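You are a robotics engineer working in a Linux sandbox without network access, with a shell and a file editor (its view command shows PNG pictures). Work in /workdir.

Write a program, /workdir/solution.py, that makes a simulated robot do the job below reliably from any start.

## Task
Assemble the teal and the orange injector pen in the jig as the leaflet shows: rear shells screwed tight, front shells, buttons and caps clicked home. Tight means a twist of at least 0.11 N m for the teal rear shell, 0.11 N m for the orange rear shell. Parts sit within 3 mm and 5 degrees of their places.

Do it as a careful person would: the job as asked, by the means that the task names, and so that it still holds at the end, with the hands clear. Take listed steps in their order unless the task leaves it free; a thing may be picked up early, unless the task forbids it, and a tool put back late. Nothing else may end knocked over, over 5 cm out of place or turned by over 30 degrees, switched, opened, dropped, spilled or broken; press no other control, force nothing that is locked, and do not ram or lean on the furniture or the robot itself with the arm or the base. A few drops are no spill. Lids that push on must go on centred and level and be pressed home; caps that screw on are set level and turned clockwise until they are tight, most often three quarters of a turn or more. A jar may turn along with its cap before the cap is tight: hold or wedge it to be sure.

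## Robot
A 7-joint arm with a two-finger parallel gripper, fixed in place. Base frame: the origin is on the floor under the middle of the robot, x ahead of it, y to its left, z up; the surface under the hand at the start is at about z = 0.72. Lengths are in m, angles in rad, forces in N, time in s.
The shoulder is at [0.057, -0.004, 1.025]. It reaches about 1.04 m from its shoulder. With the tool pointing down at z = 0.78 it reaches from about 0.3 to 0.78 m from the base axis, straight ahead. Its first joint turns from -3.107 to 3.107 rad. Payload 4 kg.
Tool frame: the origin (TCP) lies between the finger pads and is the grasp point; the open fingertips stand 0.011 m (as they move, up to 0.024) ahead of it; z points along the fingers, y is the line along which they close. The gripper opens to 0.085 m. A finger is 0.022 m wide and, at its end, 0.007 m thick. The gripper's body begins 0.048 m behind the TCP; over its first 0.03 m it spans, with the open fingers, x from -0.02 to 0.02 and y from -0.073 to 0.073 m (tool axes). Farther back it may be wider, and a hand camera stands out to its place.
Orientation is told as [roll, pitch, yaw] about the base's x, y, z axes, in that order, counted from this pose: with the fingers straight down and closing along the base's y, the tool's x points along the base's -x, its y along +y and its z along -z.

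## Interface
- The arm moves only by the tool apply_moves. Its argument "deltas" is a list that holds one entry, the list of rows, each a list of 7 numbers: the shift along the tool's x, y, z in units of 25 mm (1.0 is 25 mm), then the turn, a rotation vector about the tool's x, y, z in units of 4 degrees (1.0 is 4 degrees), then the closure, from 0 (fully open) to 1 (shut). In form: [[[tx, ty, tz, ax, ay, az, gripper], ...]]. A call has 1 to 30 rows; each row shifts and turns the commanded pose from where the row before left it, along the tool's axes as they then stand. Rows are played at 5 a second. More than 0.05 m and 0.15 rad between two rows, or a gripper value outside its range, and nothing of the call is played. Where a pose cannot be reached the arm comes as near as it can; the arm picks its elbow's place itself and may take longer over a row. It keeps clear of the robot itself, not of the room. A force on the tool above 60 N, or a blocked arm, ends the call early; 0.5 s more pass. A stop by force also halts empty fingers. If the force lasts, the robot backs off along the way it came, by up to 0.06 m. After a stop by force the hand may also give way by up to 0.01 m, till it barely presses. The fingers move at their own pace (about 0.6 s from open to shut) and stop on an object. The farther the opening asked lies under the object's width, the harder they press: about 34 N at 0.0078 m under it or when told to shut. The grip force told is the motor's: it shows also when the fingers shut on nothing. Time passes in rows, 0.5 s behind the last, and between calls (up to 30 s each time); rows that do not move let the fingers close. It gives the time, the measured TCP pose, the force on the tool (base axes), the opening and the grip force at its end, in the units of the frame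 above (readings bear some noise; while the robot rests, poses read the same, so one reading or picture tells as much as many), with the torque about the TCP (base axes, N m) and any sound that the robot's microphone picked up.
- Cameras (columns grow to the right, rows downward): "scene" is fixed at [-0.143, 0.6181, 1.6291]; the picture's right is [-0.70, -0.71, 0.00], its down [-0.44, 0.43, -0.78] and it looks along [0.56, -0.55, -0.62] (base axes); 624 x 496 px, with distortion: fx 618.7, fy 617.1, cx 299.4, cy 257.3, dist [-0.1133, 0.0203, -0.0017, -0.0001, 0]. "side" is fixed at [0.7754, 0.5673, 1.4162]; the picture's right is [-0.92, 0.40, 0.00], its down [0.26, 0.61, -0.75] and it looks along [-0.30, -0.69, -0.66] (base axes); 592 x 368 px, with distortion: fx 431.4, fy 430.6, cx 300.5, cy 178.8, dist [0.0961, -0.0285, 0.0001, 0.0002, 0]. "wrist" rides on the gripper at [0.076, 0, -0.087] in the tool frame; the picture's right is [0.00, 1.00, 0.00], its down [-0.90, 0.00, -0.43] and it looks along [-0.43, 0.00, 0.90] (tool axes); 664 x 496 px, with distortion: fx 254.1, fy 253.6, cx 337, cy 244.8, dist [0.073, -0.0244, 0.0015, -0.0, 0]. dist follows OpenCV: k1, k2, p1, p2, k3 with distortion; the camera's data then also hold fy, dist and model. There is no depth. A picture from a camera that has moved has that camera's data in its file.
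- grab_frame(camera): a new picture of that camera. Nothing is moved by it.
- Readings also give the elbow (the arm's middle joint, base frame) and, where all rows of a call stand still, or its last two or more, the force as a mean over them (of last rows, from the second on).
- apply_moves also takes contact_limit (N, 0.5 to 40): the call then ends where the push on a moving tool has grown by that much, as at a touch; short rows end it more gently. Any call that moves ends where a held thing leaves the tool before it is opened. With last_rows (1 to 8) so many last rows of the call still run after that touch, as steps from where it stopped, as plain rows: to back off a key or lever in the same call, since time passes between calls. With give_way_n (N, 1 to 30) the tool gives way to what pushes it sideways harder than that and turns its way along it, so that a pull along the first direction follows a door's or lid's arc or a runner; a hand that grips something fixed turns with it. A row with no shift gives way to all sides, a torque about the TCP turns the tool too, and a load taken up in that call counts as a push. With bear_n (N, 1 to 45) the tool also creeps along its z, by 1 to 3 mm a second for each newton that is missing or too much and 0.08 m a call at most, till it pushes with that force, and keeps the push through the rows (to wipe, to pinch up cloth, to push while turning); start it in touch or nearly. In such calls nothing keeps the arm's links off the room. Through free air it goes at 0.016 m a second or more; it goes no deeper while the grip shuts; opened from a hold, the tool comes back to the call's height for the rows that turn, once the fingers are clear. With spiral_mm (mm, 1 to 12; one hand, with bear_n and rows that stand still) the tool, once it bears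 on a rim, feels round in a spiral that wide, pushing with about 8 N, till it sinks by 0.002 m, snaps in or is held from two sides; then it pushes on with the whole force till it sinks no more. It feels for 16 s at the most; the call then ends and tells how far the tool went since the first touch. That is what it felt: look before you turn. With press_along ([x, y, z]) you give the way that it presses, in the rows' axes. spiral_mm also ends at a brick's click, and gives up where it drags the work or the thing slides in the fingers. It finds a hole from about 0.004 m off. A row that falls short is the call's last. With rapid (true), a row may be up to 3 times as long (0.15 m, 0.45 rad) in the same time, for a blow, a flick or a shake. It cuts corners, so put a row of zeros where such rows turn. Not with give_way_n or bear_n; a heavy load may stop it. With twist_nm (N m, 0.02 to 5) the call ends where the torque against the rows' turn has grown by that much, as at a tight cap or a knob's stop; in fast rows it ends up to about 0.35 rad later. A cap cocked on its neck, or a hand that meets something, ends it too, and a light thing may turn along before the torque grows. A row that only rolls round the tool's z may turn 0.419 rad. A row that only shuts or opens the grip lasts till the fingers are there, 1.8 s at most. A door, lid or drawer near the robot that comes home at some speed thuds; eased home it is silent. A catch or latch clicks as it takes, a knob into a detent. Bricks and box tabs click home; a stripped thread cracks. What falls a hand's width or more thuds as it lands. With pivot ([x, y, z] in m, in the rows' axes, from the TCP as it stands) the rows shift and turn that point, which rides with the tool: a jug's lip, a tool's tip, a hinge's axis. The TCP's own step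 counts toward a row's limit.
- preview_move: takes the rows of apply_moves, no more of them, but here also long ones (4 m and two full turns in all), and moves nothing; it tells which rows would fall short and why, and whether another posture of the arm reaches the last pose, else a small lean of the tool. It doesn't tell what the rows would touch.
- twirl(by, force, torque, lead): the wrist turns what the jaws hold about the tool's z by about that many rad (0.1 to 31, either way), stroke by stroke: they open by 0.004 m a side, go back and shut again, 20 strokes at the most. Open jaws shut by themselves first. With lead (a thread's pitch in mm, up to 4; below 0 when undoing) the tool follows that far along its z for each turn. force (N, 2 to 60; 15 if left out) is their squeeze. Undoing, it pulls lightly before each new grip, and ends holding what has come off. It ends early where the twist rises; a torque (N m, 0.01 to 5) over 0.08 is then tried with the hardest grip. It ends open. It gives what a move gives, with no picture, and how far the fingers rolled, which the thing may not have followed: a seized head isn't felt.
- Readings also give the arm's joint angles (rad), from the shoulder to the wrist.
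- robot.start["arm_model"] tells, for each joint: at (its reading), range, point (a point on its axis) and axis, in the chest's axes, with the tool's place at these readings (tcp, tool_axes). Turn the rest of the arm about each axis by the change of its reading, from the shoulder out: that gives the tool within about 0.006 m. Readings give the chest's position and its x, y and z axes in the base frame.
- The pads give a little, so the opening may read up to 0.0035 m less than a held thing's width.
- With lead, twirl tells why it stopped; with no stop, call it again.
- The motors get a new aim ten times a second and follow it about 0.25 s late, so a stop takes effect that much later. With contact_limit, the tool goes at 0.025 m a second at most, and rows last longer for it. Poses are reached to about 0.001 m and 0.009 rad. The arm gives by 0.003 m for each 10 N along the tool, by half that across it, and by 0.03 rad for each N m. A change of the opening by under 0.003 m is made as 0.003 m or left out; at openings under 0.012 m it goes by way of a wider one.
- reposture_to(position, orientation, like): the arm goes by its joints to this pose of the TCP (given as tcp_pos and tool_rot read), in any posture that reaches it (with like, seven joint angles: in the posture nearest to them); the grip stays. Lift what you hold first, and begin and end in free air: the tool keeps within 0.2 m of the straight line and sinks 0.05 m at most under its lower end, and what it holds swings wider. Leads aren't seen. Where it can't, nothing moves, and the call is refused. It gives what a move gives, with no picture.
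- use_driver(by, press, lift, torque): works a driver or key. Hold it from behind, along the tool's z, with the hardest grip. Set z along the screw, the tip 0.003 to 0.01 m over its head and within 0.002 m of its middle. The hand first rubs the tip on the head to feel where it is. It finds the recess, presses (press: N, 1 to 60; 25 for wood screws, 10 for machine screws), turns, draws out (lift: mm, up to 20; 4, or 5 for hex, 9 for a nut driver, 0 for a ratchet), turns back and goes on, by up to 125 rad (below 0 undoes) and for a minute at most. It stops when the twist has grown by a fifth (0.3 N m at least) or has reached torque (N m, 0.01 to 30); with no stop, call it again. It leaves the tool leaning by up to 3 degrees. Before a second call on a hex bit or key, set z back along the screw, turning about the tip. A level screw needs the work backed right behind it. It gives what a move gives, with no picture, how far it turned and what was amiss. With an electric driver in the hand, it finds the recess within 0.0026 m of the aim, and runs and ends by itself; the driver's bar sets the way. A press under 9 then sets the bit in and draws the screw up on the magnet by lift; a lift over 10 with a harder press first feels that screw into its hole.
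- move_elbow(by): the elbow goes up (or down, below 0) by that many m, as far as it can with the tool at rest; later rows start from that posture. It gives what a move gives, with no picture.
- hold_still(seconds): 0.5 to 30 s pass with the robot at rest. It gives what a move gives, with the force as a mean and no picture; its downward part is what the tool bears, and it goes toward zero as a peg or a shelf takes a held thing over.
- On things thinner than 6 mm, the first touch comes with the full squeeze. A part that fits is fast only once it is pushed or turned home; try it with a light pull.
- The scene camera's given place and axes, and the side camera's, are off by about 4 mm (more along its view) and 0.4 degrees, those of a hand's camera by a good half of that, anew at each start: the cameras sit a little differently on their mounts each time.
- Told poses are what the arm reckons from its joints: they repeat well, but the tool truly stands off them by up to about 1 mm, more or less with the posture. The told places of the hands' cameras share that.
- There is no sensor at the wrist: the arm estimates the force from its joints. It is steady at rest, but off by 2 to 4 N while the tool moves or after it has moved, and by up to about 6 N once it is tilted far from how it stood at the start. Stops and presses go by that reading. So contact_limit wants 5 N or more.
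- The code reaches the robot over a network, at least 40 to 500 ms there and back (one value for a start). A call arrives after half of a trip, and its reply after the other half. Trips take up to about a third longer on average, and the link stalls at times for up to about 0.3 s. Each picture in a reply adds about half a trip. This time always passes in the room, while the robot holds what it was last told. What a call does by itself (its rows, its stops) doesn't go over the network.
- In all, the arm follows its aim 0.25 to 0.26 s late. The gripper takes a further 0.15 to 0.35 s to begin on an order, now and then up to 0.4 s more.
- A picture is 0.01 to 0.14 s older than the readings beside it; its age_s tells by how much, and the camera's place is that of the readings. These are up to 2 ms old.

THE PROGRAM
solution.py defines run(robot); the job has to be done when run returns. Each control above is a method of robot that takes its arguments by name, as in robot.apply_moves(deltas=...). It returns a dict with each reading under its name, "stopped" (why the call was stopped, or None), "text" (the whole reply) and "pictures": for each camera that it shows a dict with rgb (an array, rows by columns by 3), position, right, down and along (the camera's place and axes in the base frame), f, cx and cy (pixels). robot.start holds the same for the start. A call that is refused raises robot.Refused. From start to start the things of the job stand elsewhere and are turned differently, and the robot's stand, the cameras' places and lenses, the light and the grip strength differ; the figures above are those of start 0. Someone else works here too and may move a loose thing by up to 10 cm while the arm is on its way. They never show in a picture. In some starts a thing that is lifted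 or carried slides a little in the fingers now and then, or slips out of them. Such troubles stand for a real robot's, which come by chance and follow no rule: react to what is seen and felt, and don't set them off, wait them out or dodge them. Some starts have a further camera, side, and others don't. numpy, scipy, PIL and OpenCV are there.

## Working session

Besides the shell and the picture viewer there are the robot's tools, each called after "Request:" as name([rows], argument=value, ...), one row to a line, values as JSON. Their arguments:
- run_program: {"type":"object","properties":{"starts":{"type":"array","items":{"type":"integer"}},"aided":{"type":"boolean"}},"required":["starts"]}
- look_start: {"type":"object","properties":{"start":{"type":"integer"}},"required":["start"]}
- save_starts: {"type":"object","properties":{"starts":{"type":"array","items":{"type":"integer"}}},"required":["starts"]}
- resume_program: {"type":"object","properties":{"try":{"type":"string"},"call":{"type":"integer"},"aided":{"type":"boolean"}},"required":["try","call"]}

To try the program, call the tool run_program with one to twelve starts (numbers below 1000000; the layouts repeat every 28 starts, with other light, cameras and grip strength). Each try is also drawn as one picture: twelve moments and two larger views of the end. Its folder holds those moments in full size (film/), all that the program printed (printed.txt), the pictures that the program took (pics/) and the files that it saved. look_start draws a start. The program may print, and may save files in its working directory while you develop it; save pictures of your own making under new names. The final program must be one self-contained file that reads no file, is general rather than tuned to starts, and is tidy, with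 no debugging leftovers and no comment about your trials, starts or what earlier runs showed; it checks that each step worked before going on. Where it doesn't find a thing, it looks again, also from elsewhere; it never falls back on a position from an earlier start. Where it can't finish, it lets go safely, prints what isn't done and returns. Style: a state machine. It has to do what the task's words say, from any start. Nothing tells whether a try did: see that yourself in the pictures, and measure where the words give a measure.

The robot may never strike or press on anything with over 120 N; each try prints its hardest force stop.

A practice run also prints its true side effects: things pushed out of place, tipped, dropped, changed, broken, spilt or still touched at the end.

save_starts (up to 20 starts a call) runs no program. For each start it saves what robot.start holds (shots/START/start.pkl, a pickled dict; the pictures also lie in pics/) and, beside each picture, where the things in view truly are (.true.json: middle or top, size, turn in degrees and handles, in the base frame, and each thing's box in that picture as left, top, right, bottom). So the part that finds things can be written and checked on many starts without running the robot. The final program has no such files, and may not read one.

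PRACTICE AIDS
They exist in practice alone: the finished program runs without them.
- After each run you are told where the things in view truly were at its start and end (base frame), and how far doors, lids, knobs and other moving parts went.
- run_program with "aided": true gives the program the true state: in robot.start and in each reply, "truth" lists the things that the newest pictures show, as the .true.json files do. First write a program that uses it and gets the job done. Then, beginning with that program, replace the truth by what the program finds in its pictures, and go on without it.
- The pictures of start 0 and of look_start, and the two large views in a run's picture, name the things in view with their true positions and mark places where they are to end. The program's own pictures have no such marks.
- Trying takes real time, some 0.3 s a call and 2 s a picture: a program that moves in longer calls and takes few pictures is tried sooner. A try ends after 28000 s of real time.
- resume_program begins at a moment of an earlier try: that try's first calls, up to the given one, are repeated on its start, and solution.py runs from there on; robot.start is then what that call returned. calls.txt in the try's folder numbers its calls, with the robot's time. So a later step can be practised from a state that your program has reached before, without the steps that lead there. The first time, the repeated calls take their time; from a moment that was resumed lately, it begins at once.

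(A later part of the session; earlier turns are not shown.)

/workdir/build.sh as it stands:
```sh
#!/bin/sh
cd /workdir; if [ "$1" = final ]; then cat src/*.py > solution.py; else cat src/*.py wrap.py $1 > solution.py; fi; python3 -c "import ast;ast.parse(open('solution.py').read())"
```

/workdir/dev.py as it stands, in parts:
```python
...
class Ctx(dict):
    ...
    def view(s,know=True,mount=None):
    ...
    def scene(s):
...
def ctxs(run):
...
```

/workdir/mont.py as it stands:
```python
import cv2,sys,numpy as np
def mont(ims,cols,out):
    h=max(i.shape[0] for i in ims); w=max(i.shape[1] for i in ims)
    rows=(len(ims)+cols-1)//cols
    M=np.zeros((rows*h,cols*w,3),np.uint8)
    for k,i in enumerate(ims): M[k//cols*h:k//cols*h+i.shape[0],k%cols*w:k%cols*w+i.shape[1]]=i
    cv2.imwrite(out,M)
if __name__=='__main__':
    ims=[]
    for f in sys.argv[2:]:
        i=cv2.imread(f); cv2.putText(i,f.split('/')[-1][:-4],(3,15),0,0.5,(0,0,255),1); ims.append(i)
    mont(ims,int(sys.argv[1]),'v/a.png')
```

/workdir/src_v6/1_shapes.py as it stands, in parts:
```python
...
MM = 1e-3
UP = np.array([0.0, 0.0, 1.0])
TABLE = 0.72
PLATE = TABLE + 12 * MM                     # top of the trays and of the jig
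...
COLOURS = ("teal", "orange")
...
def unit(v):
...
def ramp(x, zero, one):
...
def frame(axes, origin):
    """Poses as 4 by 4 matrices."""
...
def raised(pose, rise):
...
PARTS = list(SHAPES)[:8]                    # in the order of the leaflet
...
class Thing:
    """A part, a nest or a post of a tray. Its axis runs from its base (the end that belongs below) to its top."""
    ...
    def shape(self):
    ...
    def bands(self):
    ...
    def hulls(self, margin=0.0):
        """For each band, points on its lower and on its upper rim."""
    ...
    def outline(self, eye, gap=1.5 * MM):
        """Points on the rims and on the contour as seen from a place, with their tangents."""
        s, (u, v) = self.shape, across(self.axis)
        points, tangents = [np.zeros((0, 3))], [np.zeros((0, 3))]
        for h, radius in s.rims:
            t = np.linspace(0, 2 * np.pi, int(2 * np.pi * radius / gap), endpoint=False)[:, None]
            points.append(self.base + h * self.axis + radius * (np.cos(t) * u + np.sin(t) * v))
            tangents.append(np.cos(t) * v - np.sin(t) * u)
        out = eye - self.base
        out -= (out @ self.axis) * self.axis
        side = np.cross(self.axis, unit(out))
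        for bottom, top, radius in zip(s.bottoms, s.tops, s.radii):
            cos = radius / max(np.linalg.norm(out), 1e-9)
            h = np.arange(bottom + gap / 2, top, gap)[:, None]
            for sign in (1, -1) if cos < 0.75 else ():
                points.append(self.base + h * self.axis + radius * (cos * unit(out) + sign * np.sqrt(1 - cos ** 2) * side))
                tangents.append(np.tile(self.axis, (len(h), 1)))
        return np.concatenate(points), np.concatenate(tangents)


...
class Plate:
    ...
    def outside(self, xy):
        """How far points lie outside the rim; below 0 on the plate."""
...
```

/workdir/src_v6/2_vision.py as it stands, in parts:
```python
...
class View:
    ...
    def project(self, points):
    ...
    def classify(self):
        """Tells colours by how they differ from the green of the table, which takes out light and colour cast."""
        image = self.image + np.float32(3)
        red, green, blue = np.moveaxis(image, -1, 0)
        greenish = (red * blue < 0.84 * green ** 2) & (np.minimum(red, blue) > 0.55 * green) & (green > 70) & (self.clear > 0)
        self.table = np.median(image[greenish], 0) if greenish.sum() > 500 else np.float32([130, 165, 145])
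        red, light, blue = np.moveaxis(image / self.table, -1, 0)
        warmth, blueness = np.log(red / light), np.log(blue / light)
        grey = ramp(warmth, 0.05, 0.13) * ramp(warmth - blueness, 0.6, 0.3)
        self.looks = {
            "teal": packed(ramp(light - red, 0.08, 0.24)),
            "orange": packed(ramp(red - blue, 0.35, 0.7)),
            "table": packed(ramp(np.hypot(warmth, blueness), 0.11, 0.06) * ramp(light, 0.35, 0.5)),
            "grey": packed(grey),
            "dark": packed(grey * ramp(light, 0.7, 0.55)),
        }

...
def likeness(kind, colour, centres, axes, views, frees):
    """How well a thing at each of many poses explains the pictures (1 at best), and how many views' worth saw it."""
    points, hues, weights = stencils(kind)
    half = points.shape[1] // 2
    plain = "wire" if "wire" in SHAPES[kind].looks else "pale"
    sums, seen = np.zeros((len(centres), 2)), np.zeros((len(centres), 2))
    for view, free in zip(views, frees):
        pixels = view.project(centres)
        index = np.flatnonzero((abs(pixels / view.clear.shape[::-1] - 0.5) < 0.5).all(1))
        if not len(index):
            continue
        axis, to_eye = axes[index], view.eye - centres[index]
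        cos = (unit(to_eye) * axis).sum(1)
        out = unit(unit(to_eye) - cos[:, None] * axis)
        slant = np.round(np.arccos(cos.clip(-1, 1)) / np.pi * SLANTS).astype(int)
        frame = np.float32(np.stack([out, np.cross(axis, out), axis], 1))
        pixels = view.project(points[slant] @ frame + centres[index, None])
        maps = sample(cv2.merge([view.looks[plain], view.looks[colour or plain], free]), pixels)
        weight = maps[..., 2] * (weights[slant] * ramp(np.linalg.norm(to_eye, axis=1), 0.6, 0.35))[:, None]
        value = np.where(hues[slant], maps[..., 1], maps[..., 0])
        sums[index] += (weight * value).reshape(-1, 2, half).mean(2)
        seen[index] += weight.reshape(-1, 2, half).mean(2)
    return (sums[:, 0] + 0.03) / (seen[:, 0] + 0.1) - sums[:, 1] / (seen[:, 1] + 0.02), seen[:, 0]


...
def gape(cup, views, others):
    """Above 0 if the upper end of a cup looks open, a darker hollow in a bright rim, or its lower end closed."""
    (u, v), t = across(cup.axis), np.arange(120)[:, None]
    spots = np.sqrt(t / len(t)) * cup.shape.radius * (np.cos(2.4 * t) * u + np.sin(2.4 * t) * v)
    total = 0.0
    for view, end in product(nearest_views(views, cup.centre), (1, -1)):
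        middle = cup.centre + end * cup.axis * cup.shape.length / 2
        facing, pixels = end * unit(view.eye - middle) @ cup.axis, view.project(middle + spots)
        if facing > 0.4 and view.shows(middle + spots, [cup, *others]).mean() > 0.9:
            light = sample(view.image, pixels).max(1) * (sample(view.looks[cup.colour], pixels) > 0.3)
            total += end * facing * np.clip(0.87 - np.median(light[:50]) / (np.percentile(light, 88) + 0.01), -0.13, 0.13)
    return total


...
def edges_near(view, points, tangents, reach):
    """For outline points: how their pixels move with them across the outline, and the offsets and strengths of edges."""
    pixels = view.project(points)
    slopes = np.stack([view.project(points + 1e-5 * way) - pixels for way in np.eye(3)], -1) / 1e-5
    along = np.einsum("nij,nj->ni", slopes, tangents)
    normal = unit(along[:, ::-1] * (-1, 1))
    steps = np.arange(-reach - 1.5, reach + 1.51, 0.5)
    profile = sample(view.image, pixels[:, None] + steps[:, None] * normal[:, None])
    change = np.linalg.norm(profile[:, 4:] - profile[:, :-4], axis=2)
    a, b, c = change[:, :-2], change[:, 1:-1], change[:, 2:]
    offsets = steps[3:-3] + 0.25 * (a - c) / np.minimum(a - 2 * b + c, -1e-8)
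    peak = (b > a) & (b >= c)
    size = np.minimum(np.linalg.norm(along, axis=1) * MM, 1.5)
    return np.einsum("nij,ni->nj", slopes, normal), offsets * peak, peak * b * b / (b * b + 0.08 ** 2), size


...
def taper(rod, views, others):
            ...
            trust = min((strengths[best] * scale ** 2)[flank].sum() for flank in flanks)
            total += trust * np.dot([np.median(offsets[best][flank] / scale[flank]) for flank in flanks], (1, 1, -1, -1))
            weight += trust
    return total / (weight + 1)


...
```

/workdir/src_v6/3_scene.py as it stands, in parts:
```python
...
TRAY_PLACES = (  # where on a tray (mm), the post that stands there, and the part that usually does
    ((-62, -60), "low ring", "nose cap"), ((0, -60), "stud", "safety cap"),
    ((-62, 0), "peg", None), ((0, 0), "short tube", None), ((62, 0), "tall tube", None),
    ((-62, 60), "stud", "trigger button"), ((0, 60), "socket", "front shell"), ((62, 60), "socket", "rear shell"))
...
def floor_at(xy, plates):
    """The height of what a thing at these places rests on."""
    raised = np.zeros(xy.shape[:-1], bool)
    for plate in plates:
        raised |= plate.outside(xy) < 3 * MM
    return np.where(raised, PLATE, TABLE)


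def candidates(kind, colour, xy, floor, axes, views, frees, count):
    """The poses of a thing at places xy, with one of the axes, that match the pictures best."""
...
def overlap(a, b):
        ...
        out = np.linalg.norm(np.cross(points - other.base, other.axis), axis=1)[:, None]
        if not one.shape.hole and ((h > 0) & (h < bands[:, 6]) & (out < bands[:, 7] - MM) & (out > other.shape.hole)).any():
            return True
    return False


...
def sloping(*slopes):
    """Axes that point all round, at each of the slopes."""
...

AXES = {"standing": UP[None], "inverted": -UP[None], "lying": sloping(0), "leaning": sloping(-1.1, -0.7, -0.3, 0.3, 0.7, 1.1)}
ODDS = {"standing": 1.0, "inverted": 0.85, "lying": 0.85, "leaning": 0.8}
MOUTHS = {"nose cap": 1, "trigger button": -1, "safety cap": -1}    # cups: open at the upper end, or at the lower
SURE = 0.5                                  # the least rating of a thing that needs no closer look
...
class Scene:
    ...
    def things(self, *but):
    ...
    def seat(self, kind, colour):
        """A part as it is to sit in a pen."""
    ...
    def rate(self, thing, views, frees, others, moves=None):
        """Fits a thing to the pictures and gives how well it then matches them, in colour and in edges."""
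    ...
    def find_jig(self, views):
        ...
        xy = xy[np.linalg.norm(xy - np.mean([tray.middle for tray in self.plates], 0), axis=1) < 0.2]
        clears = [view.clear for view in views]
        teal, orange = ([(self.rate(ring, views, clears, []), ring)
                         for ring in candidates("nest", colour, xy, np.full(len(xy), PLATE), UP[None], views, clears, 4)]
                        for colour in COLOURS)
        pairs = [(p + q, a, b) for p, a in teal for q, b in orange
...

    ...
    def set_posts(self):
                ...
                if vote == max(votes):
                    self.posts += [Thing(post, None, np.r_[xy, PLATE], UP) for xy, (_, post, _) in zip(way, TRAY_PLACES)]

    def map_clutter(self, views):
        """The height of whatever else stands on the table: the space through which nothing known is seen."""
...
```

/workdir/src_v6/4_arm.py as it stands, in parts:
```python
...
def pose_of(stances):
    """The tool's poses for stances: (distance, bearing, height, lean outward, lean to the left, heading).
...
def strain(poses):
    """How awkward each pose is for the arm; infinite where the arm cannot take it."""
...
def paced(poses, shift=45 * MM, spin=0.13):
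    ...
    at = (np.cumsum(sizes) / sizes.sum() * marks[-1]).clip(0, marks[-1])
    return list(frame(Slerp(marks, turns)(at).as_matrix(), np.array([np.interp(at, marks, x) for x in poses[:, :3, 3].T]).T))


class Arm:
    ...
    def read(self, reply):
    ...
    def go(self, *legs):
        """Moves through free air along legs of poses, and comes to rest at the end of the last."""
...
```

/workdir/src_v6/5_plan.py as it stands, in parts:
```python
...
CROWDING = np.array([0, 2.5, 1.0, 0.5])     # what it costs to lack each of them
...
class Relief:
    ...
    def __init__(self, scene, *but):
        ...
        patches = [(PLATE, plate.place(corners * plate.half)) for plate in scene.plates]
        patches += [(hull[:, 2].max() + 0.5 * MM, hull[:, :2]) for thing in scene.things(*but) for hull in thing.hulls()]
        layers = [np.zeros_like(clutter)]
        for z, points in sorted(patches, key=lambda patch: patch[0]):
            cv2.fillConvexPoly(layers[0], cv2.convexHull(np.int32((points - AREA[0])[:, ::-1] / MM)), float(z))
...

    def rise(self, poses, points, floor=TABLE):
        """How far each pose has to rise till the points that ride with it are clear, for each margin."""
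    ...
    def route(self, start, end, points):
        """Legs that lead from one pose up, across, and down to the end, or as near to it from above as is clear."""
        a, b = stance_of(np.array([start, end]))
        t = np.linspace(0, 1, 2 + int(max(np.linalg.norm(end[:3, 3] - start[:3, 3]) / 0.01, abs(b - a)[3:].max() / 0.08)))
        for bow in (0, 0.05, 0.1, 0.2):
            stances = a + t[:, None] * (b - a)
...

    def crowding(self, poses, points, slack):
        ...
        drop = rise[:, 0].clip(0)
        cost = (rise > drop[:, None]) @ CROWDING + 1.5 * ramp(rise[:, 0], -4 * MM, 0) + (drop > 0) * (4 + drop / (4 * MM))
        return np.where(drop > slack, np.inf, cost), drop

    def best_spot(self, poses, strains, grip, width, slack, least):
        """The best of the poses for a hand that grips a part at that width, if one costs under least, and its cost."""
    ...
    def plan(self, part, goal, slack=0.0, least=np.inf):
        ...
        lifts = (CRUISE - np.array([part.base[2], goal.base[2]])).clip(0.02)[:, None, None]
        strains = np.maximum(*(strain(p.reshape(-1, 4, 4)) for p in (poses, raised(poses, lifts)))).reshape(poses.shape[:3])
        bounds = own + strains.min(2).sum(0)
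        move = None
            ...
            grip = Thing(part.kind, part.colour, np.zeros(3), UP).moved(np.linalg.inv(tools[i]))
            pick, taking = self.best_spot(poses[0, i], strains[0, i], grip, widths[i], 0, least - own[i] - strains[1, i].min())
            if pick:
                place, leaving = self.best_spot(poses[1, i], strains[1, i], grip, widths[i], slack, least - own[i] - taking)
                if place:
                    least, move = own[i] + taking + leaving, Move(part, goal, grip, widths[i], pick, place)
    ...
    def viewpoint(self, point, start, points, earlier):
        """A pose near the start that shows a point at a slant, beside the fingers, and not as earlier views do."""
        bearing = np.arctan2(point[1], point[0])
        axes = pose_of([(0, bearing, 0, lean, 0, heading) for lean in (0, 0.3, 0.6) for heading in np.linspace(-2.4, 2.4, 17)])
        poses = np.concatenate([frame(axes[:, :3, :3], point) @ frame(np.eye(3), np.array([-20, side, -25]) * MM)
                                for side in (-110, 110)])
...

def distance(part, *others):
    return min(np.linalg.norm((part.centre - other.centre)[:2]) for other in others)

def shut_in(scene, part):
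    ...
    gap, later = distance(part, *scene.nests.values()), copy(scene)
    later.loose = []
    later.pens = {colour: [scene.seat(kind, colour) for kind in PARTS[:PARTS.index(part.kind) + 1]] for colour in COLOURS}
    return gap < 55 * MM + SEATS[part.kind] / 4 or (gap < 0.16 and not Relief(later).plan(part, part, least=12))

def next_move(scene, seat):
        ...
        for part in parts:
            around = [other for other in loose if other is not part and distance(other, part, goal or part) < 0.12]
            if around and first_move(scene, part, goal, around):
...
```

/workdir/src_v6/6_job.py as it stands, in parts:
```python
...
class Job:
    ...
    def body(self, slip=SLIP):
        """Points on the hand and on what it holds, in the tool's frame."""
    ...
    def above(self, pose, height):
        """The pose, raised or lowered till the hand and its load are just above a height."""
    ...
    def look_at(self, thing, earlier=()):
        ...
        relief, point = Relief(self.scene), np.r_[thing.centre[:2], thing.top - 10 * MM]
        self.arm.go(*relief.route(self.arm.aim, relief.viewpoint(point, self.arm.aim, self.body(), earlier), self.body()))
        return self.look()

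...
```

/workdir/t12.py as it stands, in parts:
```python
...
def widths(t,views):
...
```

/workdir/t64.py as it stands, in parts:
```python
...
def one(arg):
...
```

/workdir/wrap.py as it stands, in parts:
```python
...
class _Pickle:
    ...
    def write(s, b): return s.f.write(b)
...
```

```bash
cd /workdir && python3 - <<'E'
def sub(p,*pairs):
    s=open('src/'+p).read()
    for a,b in pairs:
        assert s.count(a)==1,(p,a,s.count(a))
        s=s.replace(a,b)
    open('src/'+p,'w').write(s)
sub('1_shapes.py',
("""                points.append(self.base + h * self.axis + radius * (cos * unit(out) + sign * np.sqrt(1 - cos ** 2) * side))
""","""                way = cos * unit(out) + sign * np.sqrt(1 - cos ** 2) * side
                points.append(self.base + h * self.axis + radius * way)
"""))
sub('2_vision.py',
("""        greenish = (red * blue < 0.84 * green ** 2) & (np.minimum(red, blue) > 0.55 * green) & (green > 70) & (self.clear > 0)
""","""        greenish = (red * blue < 0.84 * green ** 2) & (np.minimum(red, blue) > 0.55 * green)
        greenish &= (green > 70) & (self.clear > 0)
"""),
("""            total += end * facing * np.clip(0.87 - np.median(light[:50]) / (np.percentile(light, 88) + 0.01), -0.13, 0.13)
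""","""            shade = np.median(light[:50]) / (np.percentile(light, 88) + 0.01)
            total += end * facing * np.clip(0.87 - shade, -0.13, 0.13)
"""),
('''"""For outline points: how their pixels move with them across the outline, and the offsets and strengths of edges."""''',
 '''"""For outline points: how their pixels move across the outline, and the offsets and strengths of edges there."""'''),
("""            total += trust * np.dot([np.median(offsets[best][flank] / scale[flank]) for flank in flanks], (1, 1, -1, -1))
""","""            bulges = [np.median(offsets[best][flank] / scale[flank]) for flank in flanks]
            total += trust * np.dot(bulges, (1, 1, -1, -1))
"""),
("""        frame = np.float32(np.stack([out, np.cross(axis, out), axis], 1))
        pixels = view.project(points[slant] @ frame + centres[index, None])
""","""        basis = np.float32(np.stack([out, np.cross(axis, out), axis], 1))
        pixels = view.project(points[slant] @ basis + centres[index, None])
"""))
sub('3_scene.py',
("""    raised = np.zeros(xy.shape[:-1], bool)
    for plate in plates:
        raised |= plate.outside(xy) < 3 * MM
    return np.where(raised, PLATE, TABLE)
""","""    on_plate = np.zeros(xy.shape[:-1], bool)
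    for plate in plates:
        on_plate |= plate.outside(xy) < 3 * MM
    return np.where(on_plate, PLATE, TABLE)
"""),
("""        if not one.shape.hole and ((h > 0) & (h < bands[:, 6]) & (out < bands[:, 7] - MM) & (out > other.shape.hole)).any():
""","""        within = (h > 0) & (h < bands[:, 6]) & (out < bands[:, 7] - MM) & (out > other.shape.hole)
        if not one.shape.hole and within.any():
"""),
("""AXES = {"standing": UP[None], "inverted": -UP[None], "lying": sloping(0), "leaning": sloping(-1.1, -0.7, -0.3, 0.3, 0.7, 1.1)}
""","""AXES = {"standing": UP[None], "inverted": -UP[None], "lying": sloping(0),
        "leaning": sloping(-1.1, -0.7, -0.3, 0.3, 0.7, 1.1)}
"""),
("""        clears = [view.clear for view in views]
        teal, orange = ([(self.rate(ring, views, clears, []), ring)
                         for ring in candidates("nest", colour, xy, np.full(len(xy), PLATE), UP[None], views, clears, 4)]
""","""        clears, floor = [view.clear for view in views], np.full(len(xy), PLATE)
        teal, orange = ([(self.rate(ring, views, clears, []), ring)
                         for ring in candidates("nest", colour, xy, floor, UP[None], views, clears, 4)]
"""),
("""                    self.posts += [Thing(post, None, np.r_[xy, PLATE], UP) for xy, (_, post, _) in zip(way, TRAY_PLACES)]
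""","""                    self.posts += [Thing(post, None, np.r_[xy, PLATE], UP)
                                   for xy, (_, post, _) in zip(way, TRAY_PLACES)]
"""))
sub('4_arm.py',
("""    return list(frame(Slerp(marks, turns)(at).as_matrix(), np.array([np.interp(at, marks, x) for x in poses[:, :3, 3].T]).T))
""","""    origins = np.array([np.interp(at, marks, x) for x in poses[:, :3, 3].T]).T
    return list(frame(Slerp(marks, turns)(at).as_matrix(), origins))
"""))
sub('5_plan.py',
("""        patches += [(hull[:, 2].max() + 0.5 * MM, hull[:, :2]) for thing in scene.things(*but) for hull in thing.hulls()]
""","""        patches += [(hull[:, 2].max() + 0.5 * MM, hull[:, :2])
                    for thing in scene.things(*but) for hull in thing.hulls()]
"""),
("""        t = np.linspace(0, 1, 2 + int(max(np.linalg.norm(end[:3, 3] - start[:3, 3]) / 0.01, abs(b - a)[3:].max() / 0.08)))
""","""        steps = max(np.linalg.norm(end[:3, 3] - start[:3, 3]) / 0.01, abs(b - a)[3:].max() / 0.08)
        t = np.linspace(0, 1, 2 + int(steps))
"""),
("""        cost = (rise > drop[:, None]) @ CROWDING + 1.5 * ramp(rise[:, 0], -4 * MM, 0) + (drop > 0) * (4 + drop / (4 * MM))
""","""        cost = ((rise > drop[:, None]) @ CROWDING + 1.5 * ramp(rise[:, 0], -4 * MM, 0)
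                + (drop > 0) * (4 + drop / (4 * MM)))
"""),
("""        strains = np.maximum(*(strain(p.reshape(-1, 4, 4)) for p in (poses, raised(poses, lifts)))).reshape(poses.shape[:3])
""","""        low, high = (strain(some.reshape(-1, 4, 4)) for some in (poses, raised(poses, lifts)))
        strains = np.maximum(low, high).reshape(poses.shape[:3])
"""),
("""            pick, taking = self.best_spot(poses[0, i], strains[0, i], grip, widths[i], 0, least - own[i] - strains[1, i].min())
            if pick:
                place, leaving = self.best_spot(poses[1, i], strains[1, i], grip, widths[i], slack, least - own[i] - taking)
""","""            left = least - own[i]
            pick, taking = self.best_spot(poses[0, i], strains[0, i], grip, widths[i], 0, left - strains[1, i].min())
            if pick:
                place, leaving = self.best_spot(poses[1, i], strains[1, i], grip, widths[i], slack, left - taking)
"""),
("""        bearing = np.arctan2(point[1], point[0])
        axes = pose_of([(0, bearing, 0, lean, 0, heading) for lean in (0, 0.3, 0.6) for heading in np.linspace(-2.4, 2.4, 17)])
""","""        bearing, headings = np.arctan2(point[1], point[0]), np.linspace(-2.4, 2.4, 17)
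        axes = pose_of([(0, bearing, 0, lean, 0, heading) for lean in (0, 0.3, 0.6) for heading in headings])
"""),
("""    later.loose = []
    later.pens = {colour: [scene.seat(kind, colour) for kind in PARTS[:PARTS.index(part.kind) + 1]] for colour in COLOURS}
""","""    kinds = PARTS[:PARTS.index(part.kind) + 1]
    later.loose, later.pens = [], {colour: [scene.seat(kind, colour) for kind in kinds] for colour in COLOURS}
"""),
("""def distance(part, *others):
""","""def apart(part, *others):
    \"\"\"How far a part is from the nearest of some things, as seen from above.\"\"\"
"""))
s=open('src/5_plan.py').read(); s=s.replace('distance(part','apart(part').replace('distance(other','apart(other'); open('src/5_plan.py','w').write(s)
sub('6_job.py',
("""        self.arm.go(*relief.route(self.arm.aim, relief.viewpoint(point, self.arm.aim, self.body(), earlier), self.body()))
""","""        pose = relief.viewpoint(point, self.arm.aim, self.body(), earlier)
        self.arm.go(*relief.route(self.arm.aim, pose, self.body()))
"""))
E
awk 'length>120 {print FILENAME":"FNR": "$0}' src/*.py; grep -n "distance\|apart" src/5_plan.py; ./build.sh final; (OMP_NUM_THREADS=1 timeout 560 python3 t64.py first '034_*' 2>&1 | cut -c1-200)
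```

```text
109:        self.vacant = cv2.distanceTransform(np.uint8((layers[0] < TABLE + MM) & cv2.resize(
236:def apart(part, *others):
243:    gap, later = apart(part, *scene.nests.values()), copy(scene)
253:    loose = sorted(scene.loose, key=lambda part: apart(part, seat))
261:            around = [other for other in loose if other is not part and apart(other, part, goal or part) < 0.12]
263:                for other in sorted(around, key=lambda other: apart(other, part, goal or part)):
034_start241550 0 34s gape 0.25 low (0.5, 'plunger rod') 
034_start248064 0 34s gape 0.47 low (0.49, 'plunger rod') 
034_start29987 0 37s gape 0.22 low (0.48, 'spring') 
034_start328941 0 33s gape 0.38 low (0.5, 'spring') 
034_start399789 0 33s gape 0.30 low (0.55, 'plunger rod') 
034_start438293 0 36s gape 0.31 low (0.52, 'plunger rod') 
034_start533522 0 27s gape 0.43 low (0.52, 'spring') 
034_start55907 0 31s gape 0.33 low (0.56, 'spring') 
034_start567157 0 38s gape 0.30 low (0.5, 'spring') 
034_start678407 0 41s gape 0.38 low (0.46, 'spring') 
034_start680822 0 29s gape 0.41 low (0.57, 'plunger rod') 
034_start823019 0 36s gape 0.38 low (0.49, 'plunger rod') plunger rod err 0.5 tilt 90/90 r 0.66
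```

```bash
cd /workdir && cat > t71.py <<'E'
from dev import *
for d in sorted(glob.glob('runs/026_*')+glob.glob('runs/033_*')):
    if 'Both' not in open(d+'/printed.txt').read(): continue
    C=ctxs(d[5:]); out=[]
    for col in COLOURS:
        seq=[]
        for k in sorted(C):
            g={t['name']:t for t in C[k].truth}
            r,f=g.get(col+' rear shell'),g.get(col+' front shell')
            if r and f and np.linalg.norm(np.array(r['centre'][:2])-f['centre'][:2])<.003 and r['centre'][2]<.85:
                seq.append((r['centre'][2],(r['yaw']-f['yaw']+180)%360-180))
        if seq: out.append(f'{seq[0]} -> {seq[-1]}')
    print(d[5:],*out,sep='   ')
E
OMP_NUM_THREADS=1 python3 t71.py
```

```text
026_start1021   (0.846, 3.0) -> (0.84, 3.0)   (0.846, -1.0) -> (0.84, -1.0)
026_start1122   (0.846, 47.0) -> (0.84, 47.0)   (0.846, 45.0) -> (0.84, 45.0)
026_start205   (0.846, 2.0) -> (0.84, 3.0)   (0.846, -1.0) -> (0.84, -1.0)
026_start308   (0.846, 3.0) -> (0.84, 3.0)   (0.846, -1.0) -> (0.84, -1.0)
026_start409   (0.846, 48.0) -> (0.84, 48.0)   (0.846, 10.0) -> (0.84, 11.0)
026_start510   (0.846, -44.0) -> (0.84, -44.0)   (0.846, -3.0) -> (0.84, -3.0)
026_start612   (0.846, -58.0) -> (0.84, -56.0)   (0.846, -3.0) -> (0.84, -2.0)
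026_start713   (0.846, 47.0) -> (0.84, 48.0)   (0.846, -1.0) -> (0.84, -1.0)
026_start818   (0.846, 1.0) -> (0.84, 1.0)   (0.846, 43.0) -> (0.84, 43.0)
026_start919   (0.846, 2.0) -> (0.84, 2.0)   (0.846, 28.0) -> (0.84, 29.0)
033_start7000   (0.846, -42.0) -> (0.84, -42.0)   (0.846, -2.0) -> (0.84, -2.0)
033_start7004   (0.846, -59.0) -> (0.84, -59.0)   (0.846, 164.0) -> (0.84, 165.0)
033_start7007   (0.846, -12.0) -> (0.84, -12.0)   (0.846, 92.0) -> (0.84, 91.0)
033_start7011   (0.846, 45.0) -> (0.84, 45.0)   (0.846, -48.0) -> (0.84, -48.0)
033_start7016   (0.846, -40.0) -> (0.84, -40.0)   (0.846, -1.0) -> (0.84, -1.0)
033_start7019   (0.846, 2.0) -> (0.84, 2.0)   (0.846, -1.0) -> (0.84, 0.0)
033_start7023   (0.846, -44.0) -> (0.84, -43.0)   (0.846, -7.0) -> (0.84, -8.0)
033_start7027   (0.846, 2.0) -> (0.84, 3.0)   (0.846, -2.0) -> (0.84, -3.0)
```

```bash
cd /workdir && rm -rf src_v7 && cp -r src src_v7 && ./build.sh final && md5sum solution.py && tail -5 solution.py && python3 - <<'E'
import numpy as np
rng=np.random.default_rng(77)
L=rng.permutation(28)
S=[int(28*rng.integers(400,35000)+l) for l in L]
print(list(L)); print(S[:12]); print(S[12:24]); print(S[24:])
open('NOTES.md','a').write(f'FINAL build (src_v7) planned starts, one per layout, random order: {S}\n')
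E
```

```text
d2e90a6b9193f7ad10241ca601e793bd  solution.py
        print("Not done:", ", ".join(f"{kind} of the {colour} pen" for kind, colour in self.todo))


def run(robot):
    Job(robot).run()
[np.int64(17), np.int64(5), np.int64(18), np.int64(24), np.int64(2), np.int64(16), np.int64(27), np.int64(13), np.int64(6), np.int64(1), np.int64(7), np.int64(14), np.int64(0), np.int64(9), np.int64(23), np.int64(3), np.int64(10), np.int64(4), np.int64(12), np.int64(8), np.int64(22), np.int64(15), np.int64(21), np.int64(19), np.int64(20), np.int64(11), np.int64(26), np.int64(25)]
[696321, 149021, 167066, 51180, 862290, 188960, 168055, 455265, 339982, 262053, 353395, 332906]
[387240, 629057, 123559, 542951, 190914, 544212, 742544, 340852, 84694, 945183, 391685, 455159]
[13964, 977407, 458442, 716293]
```

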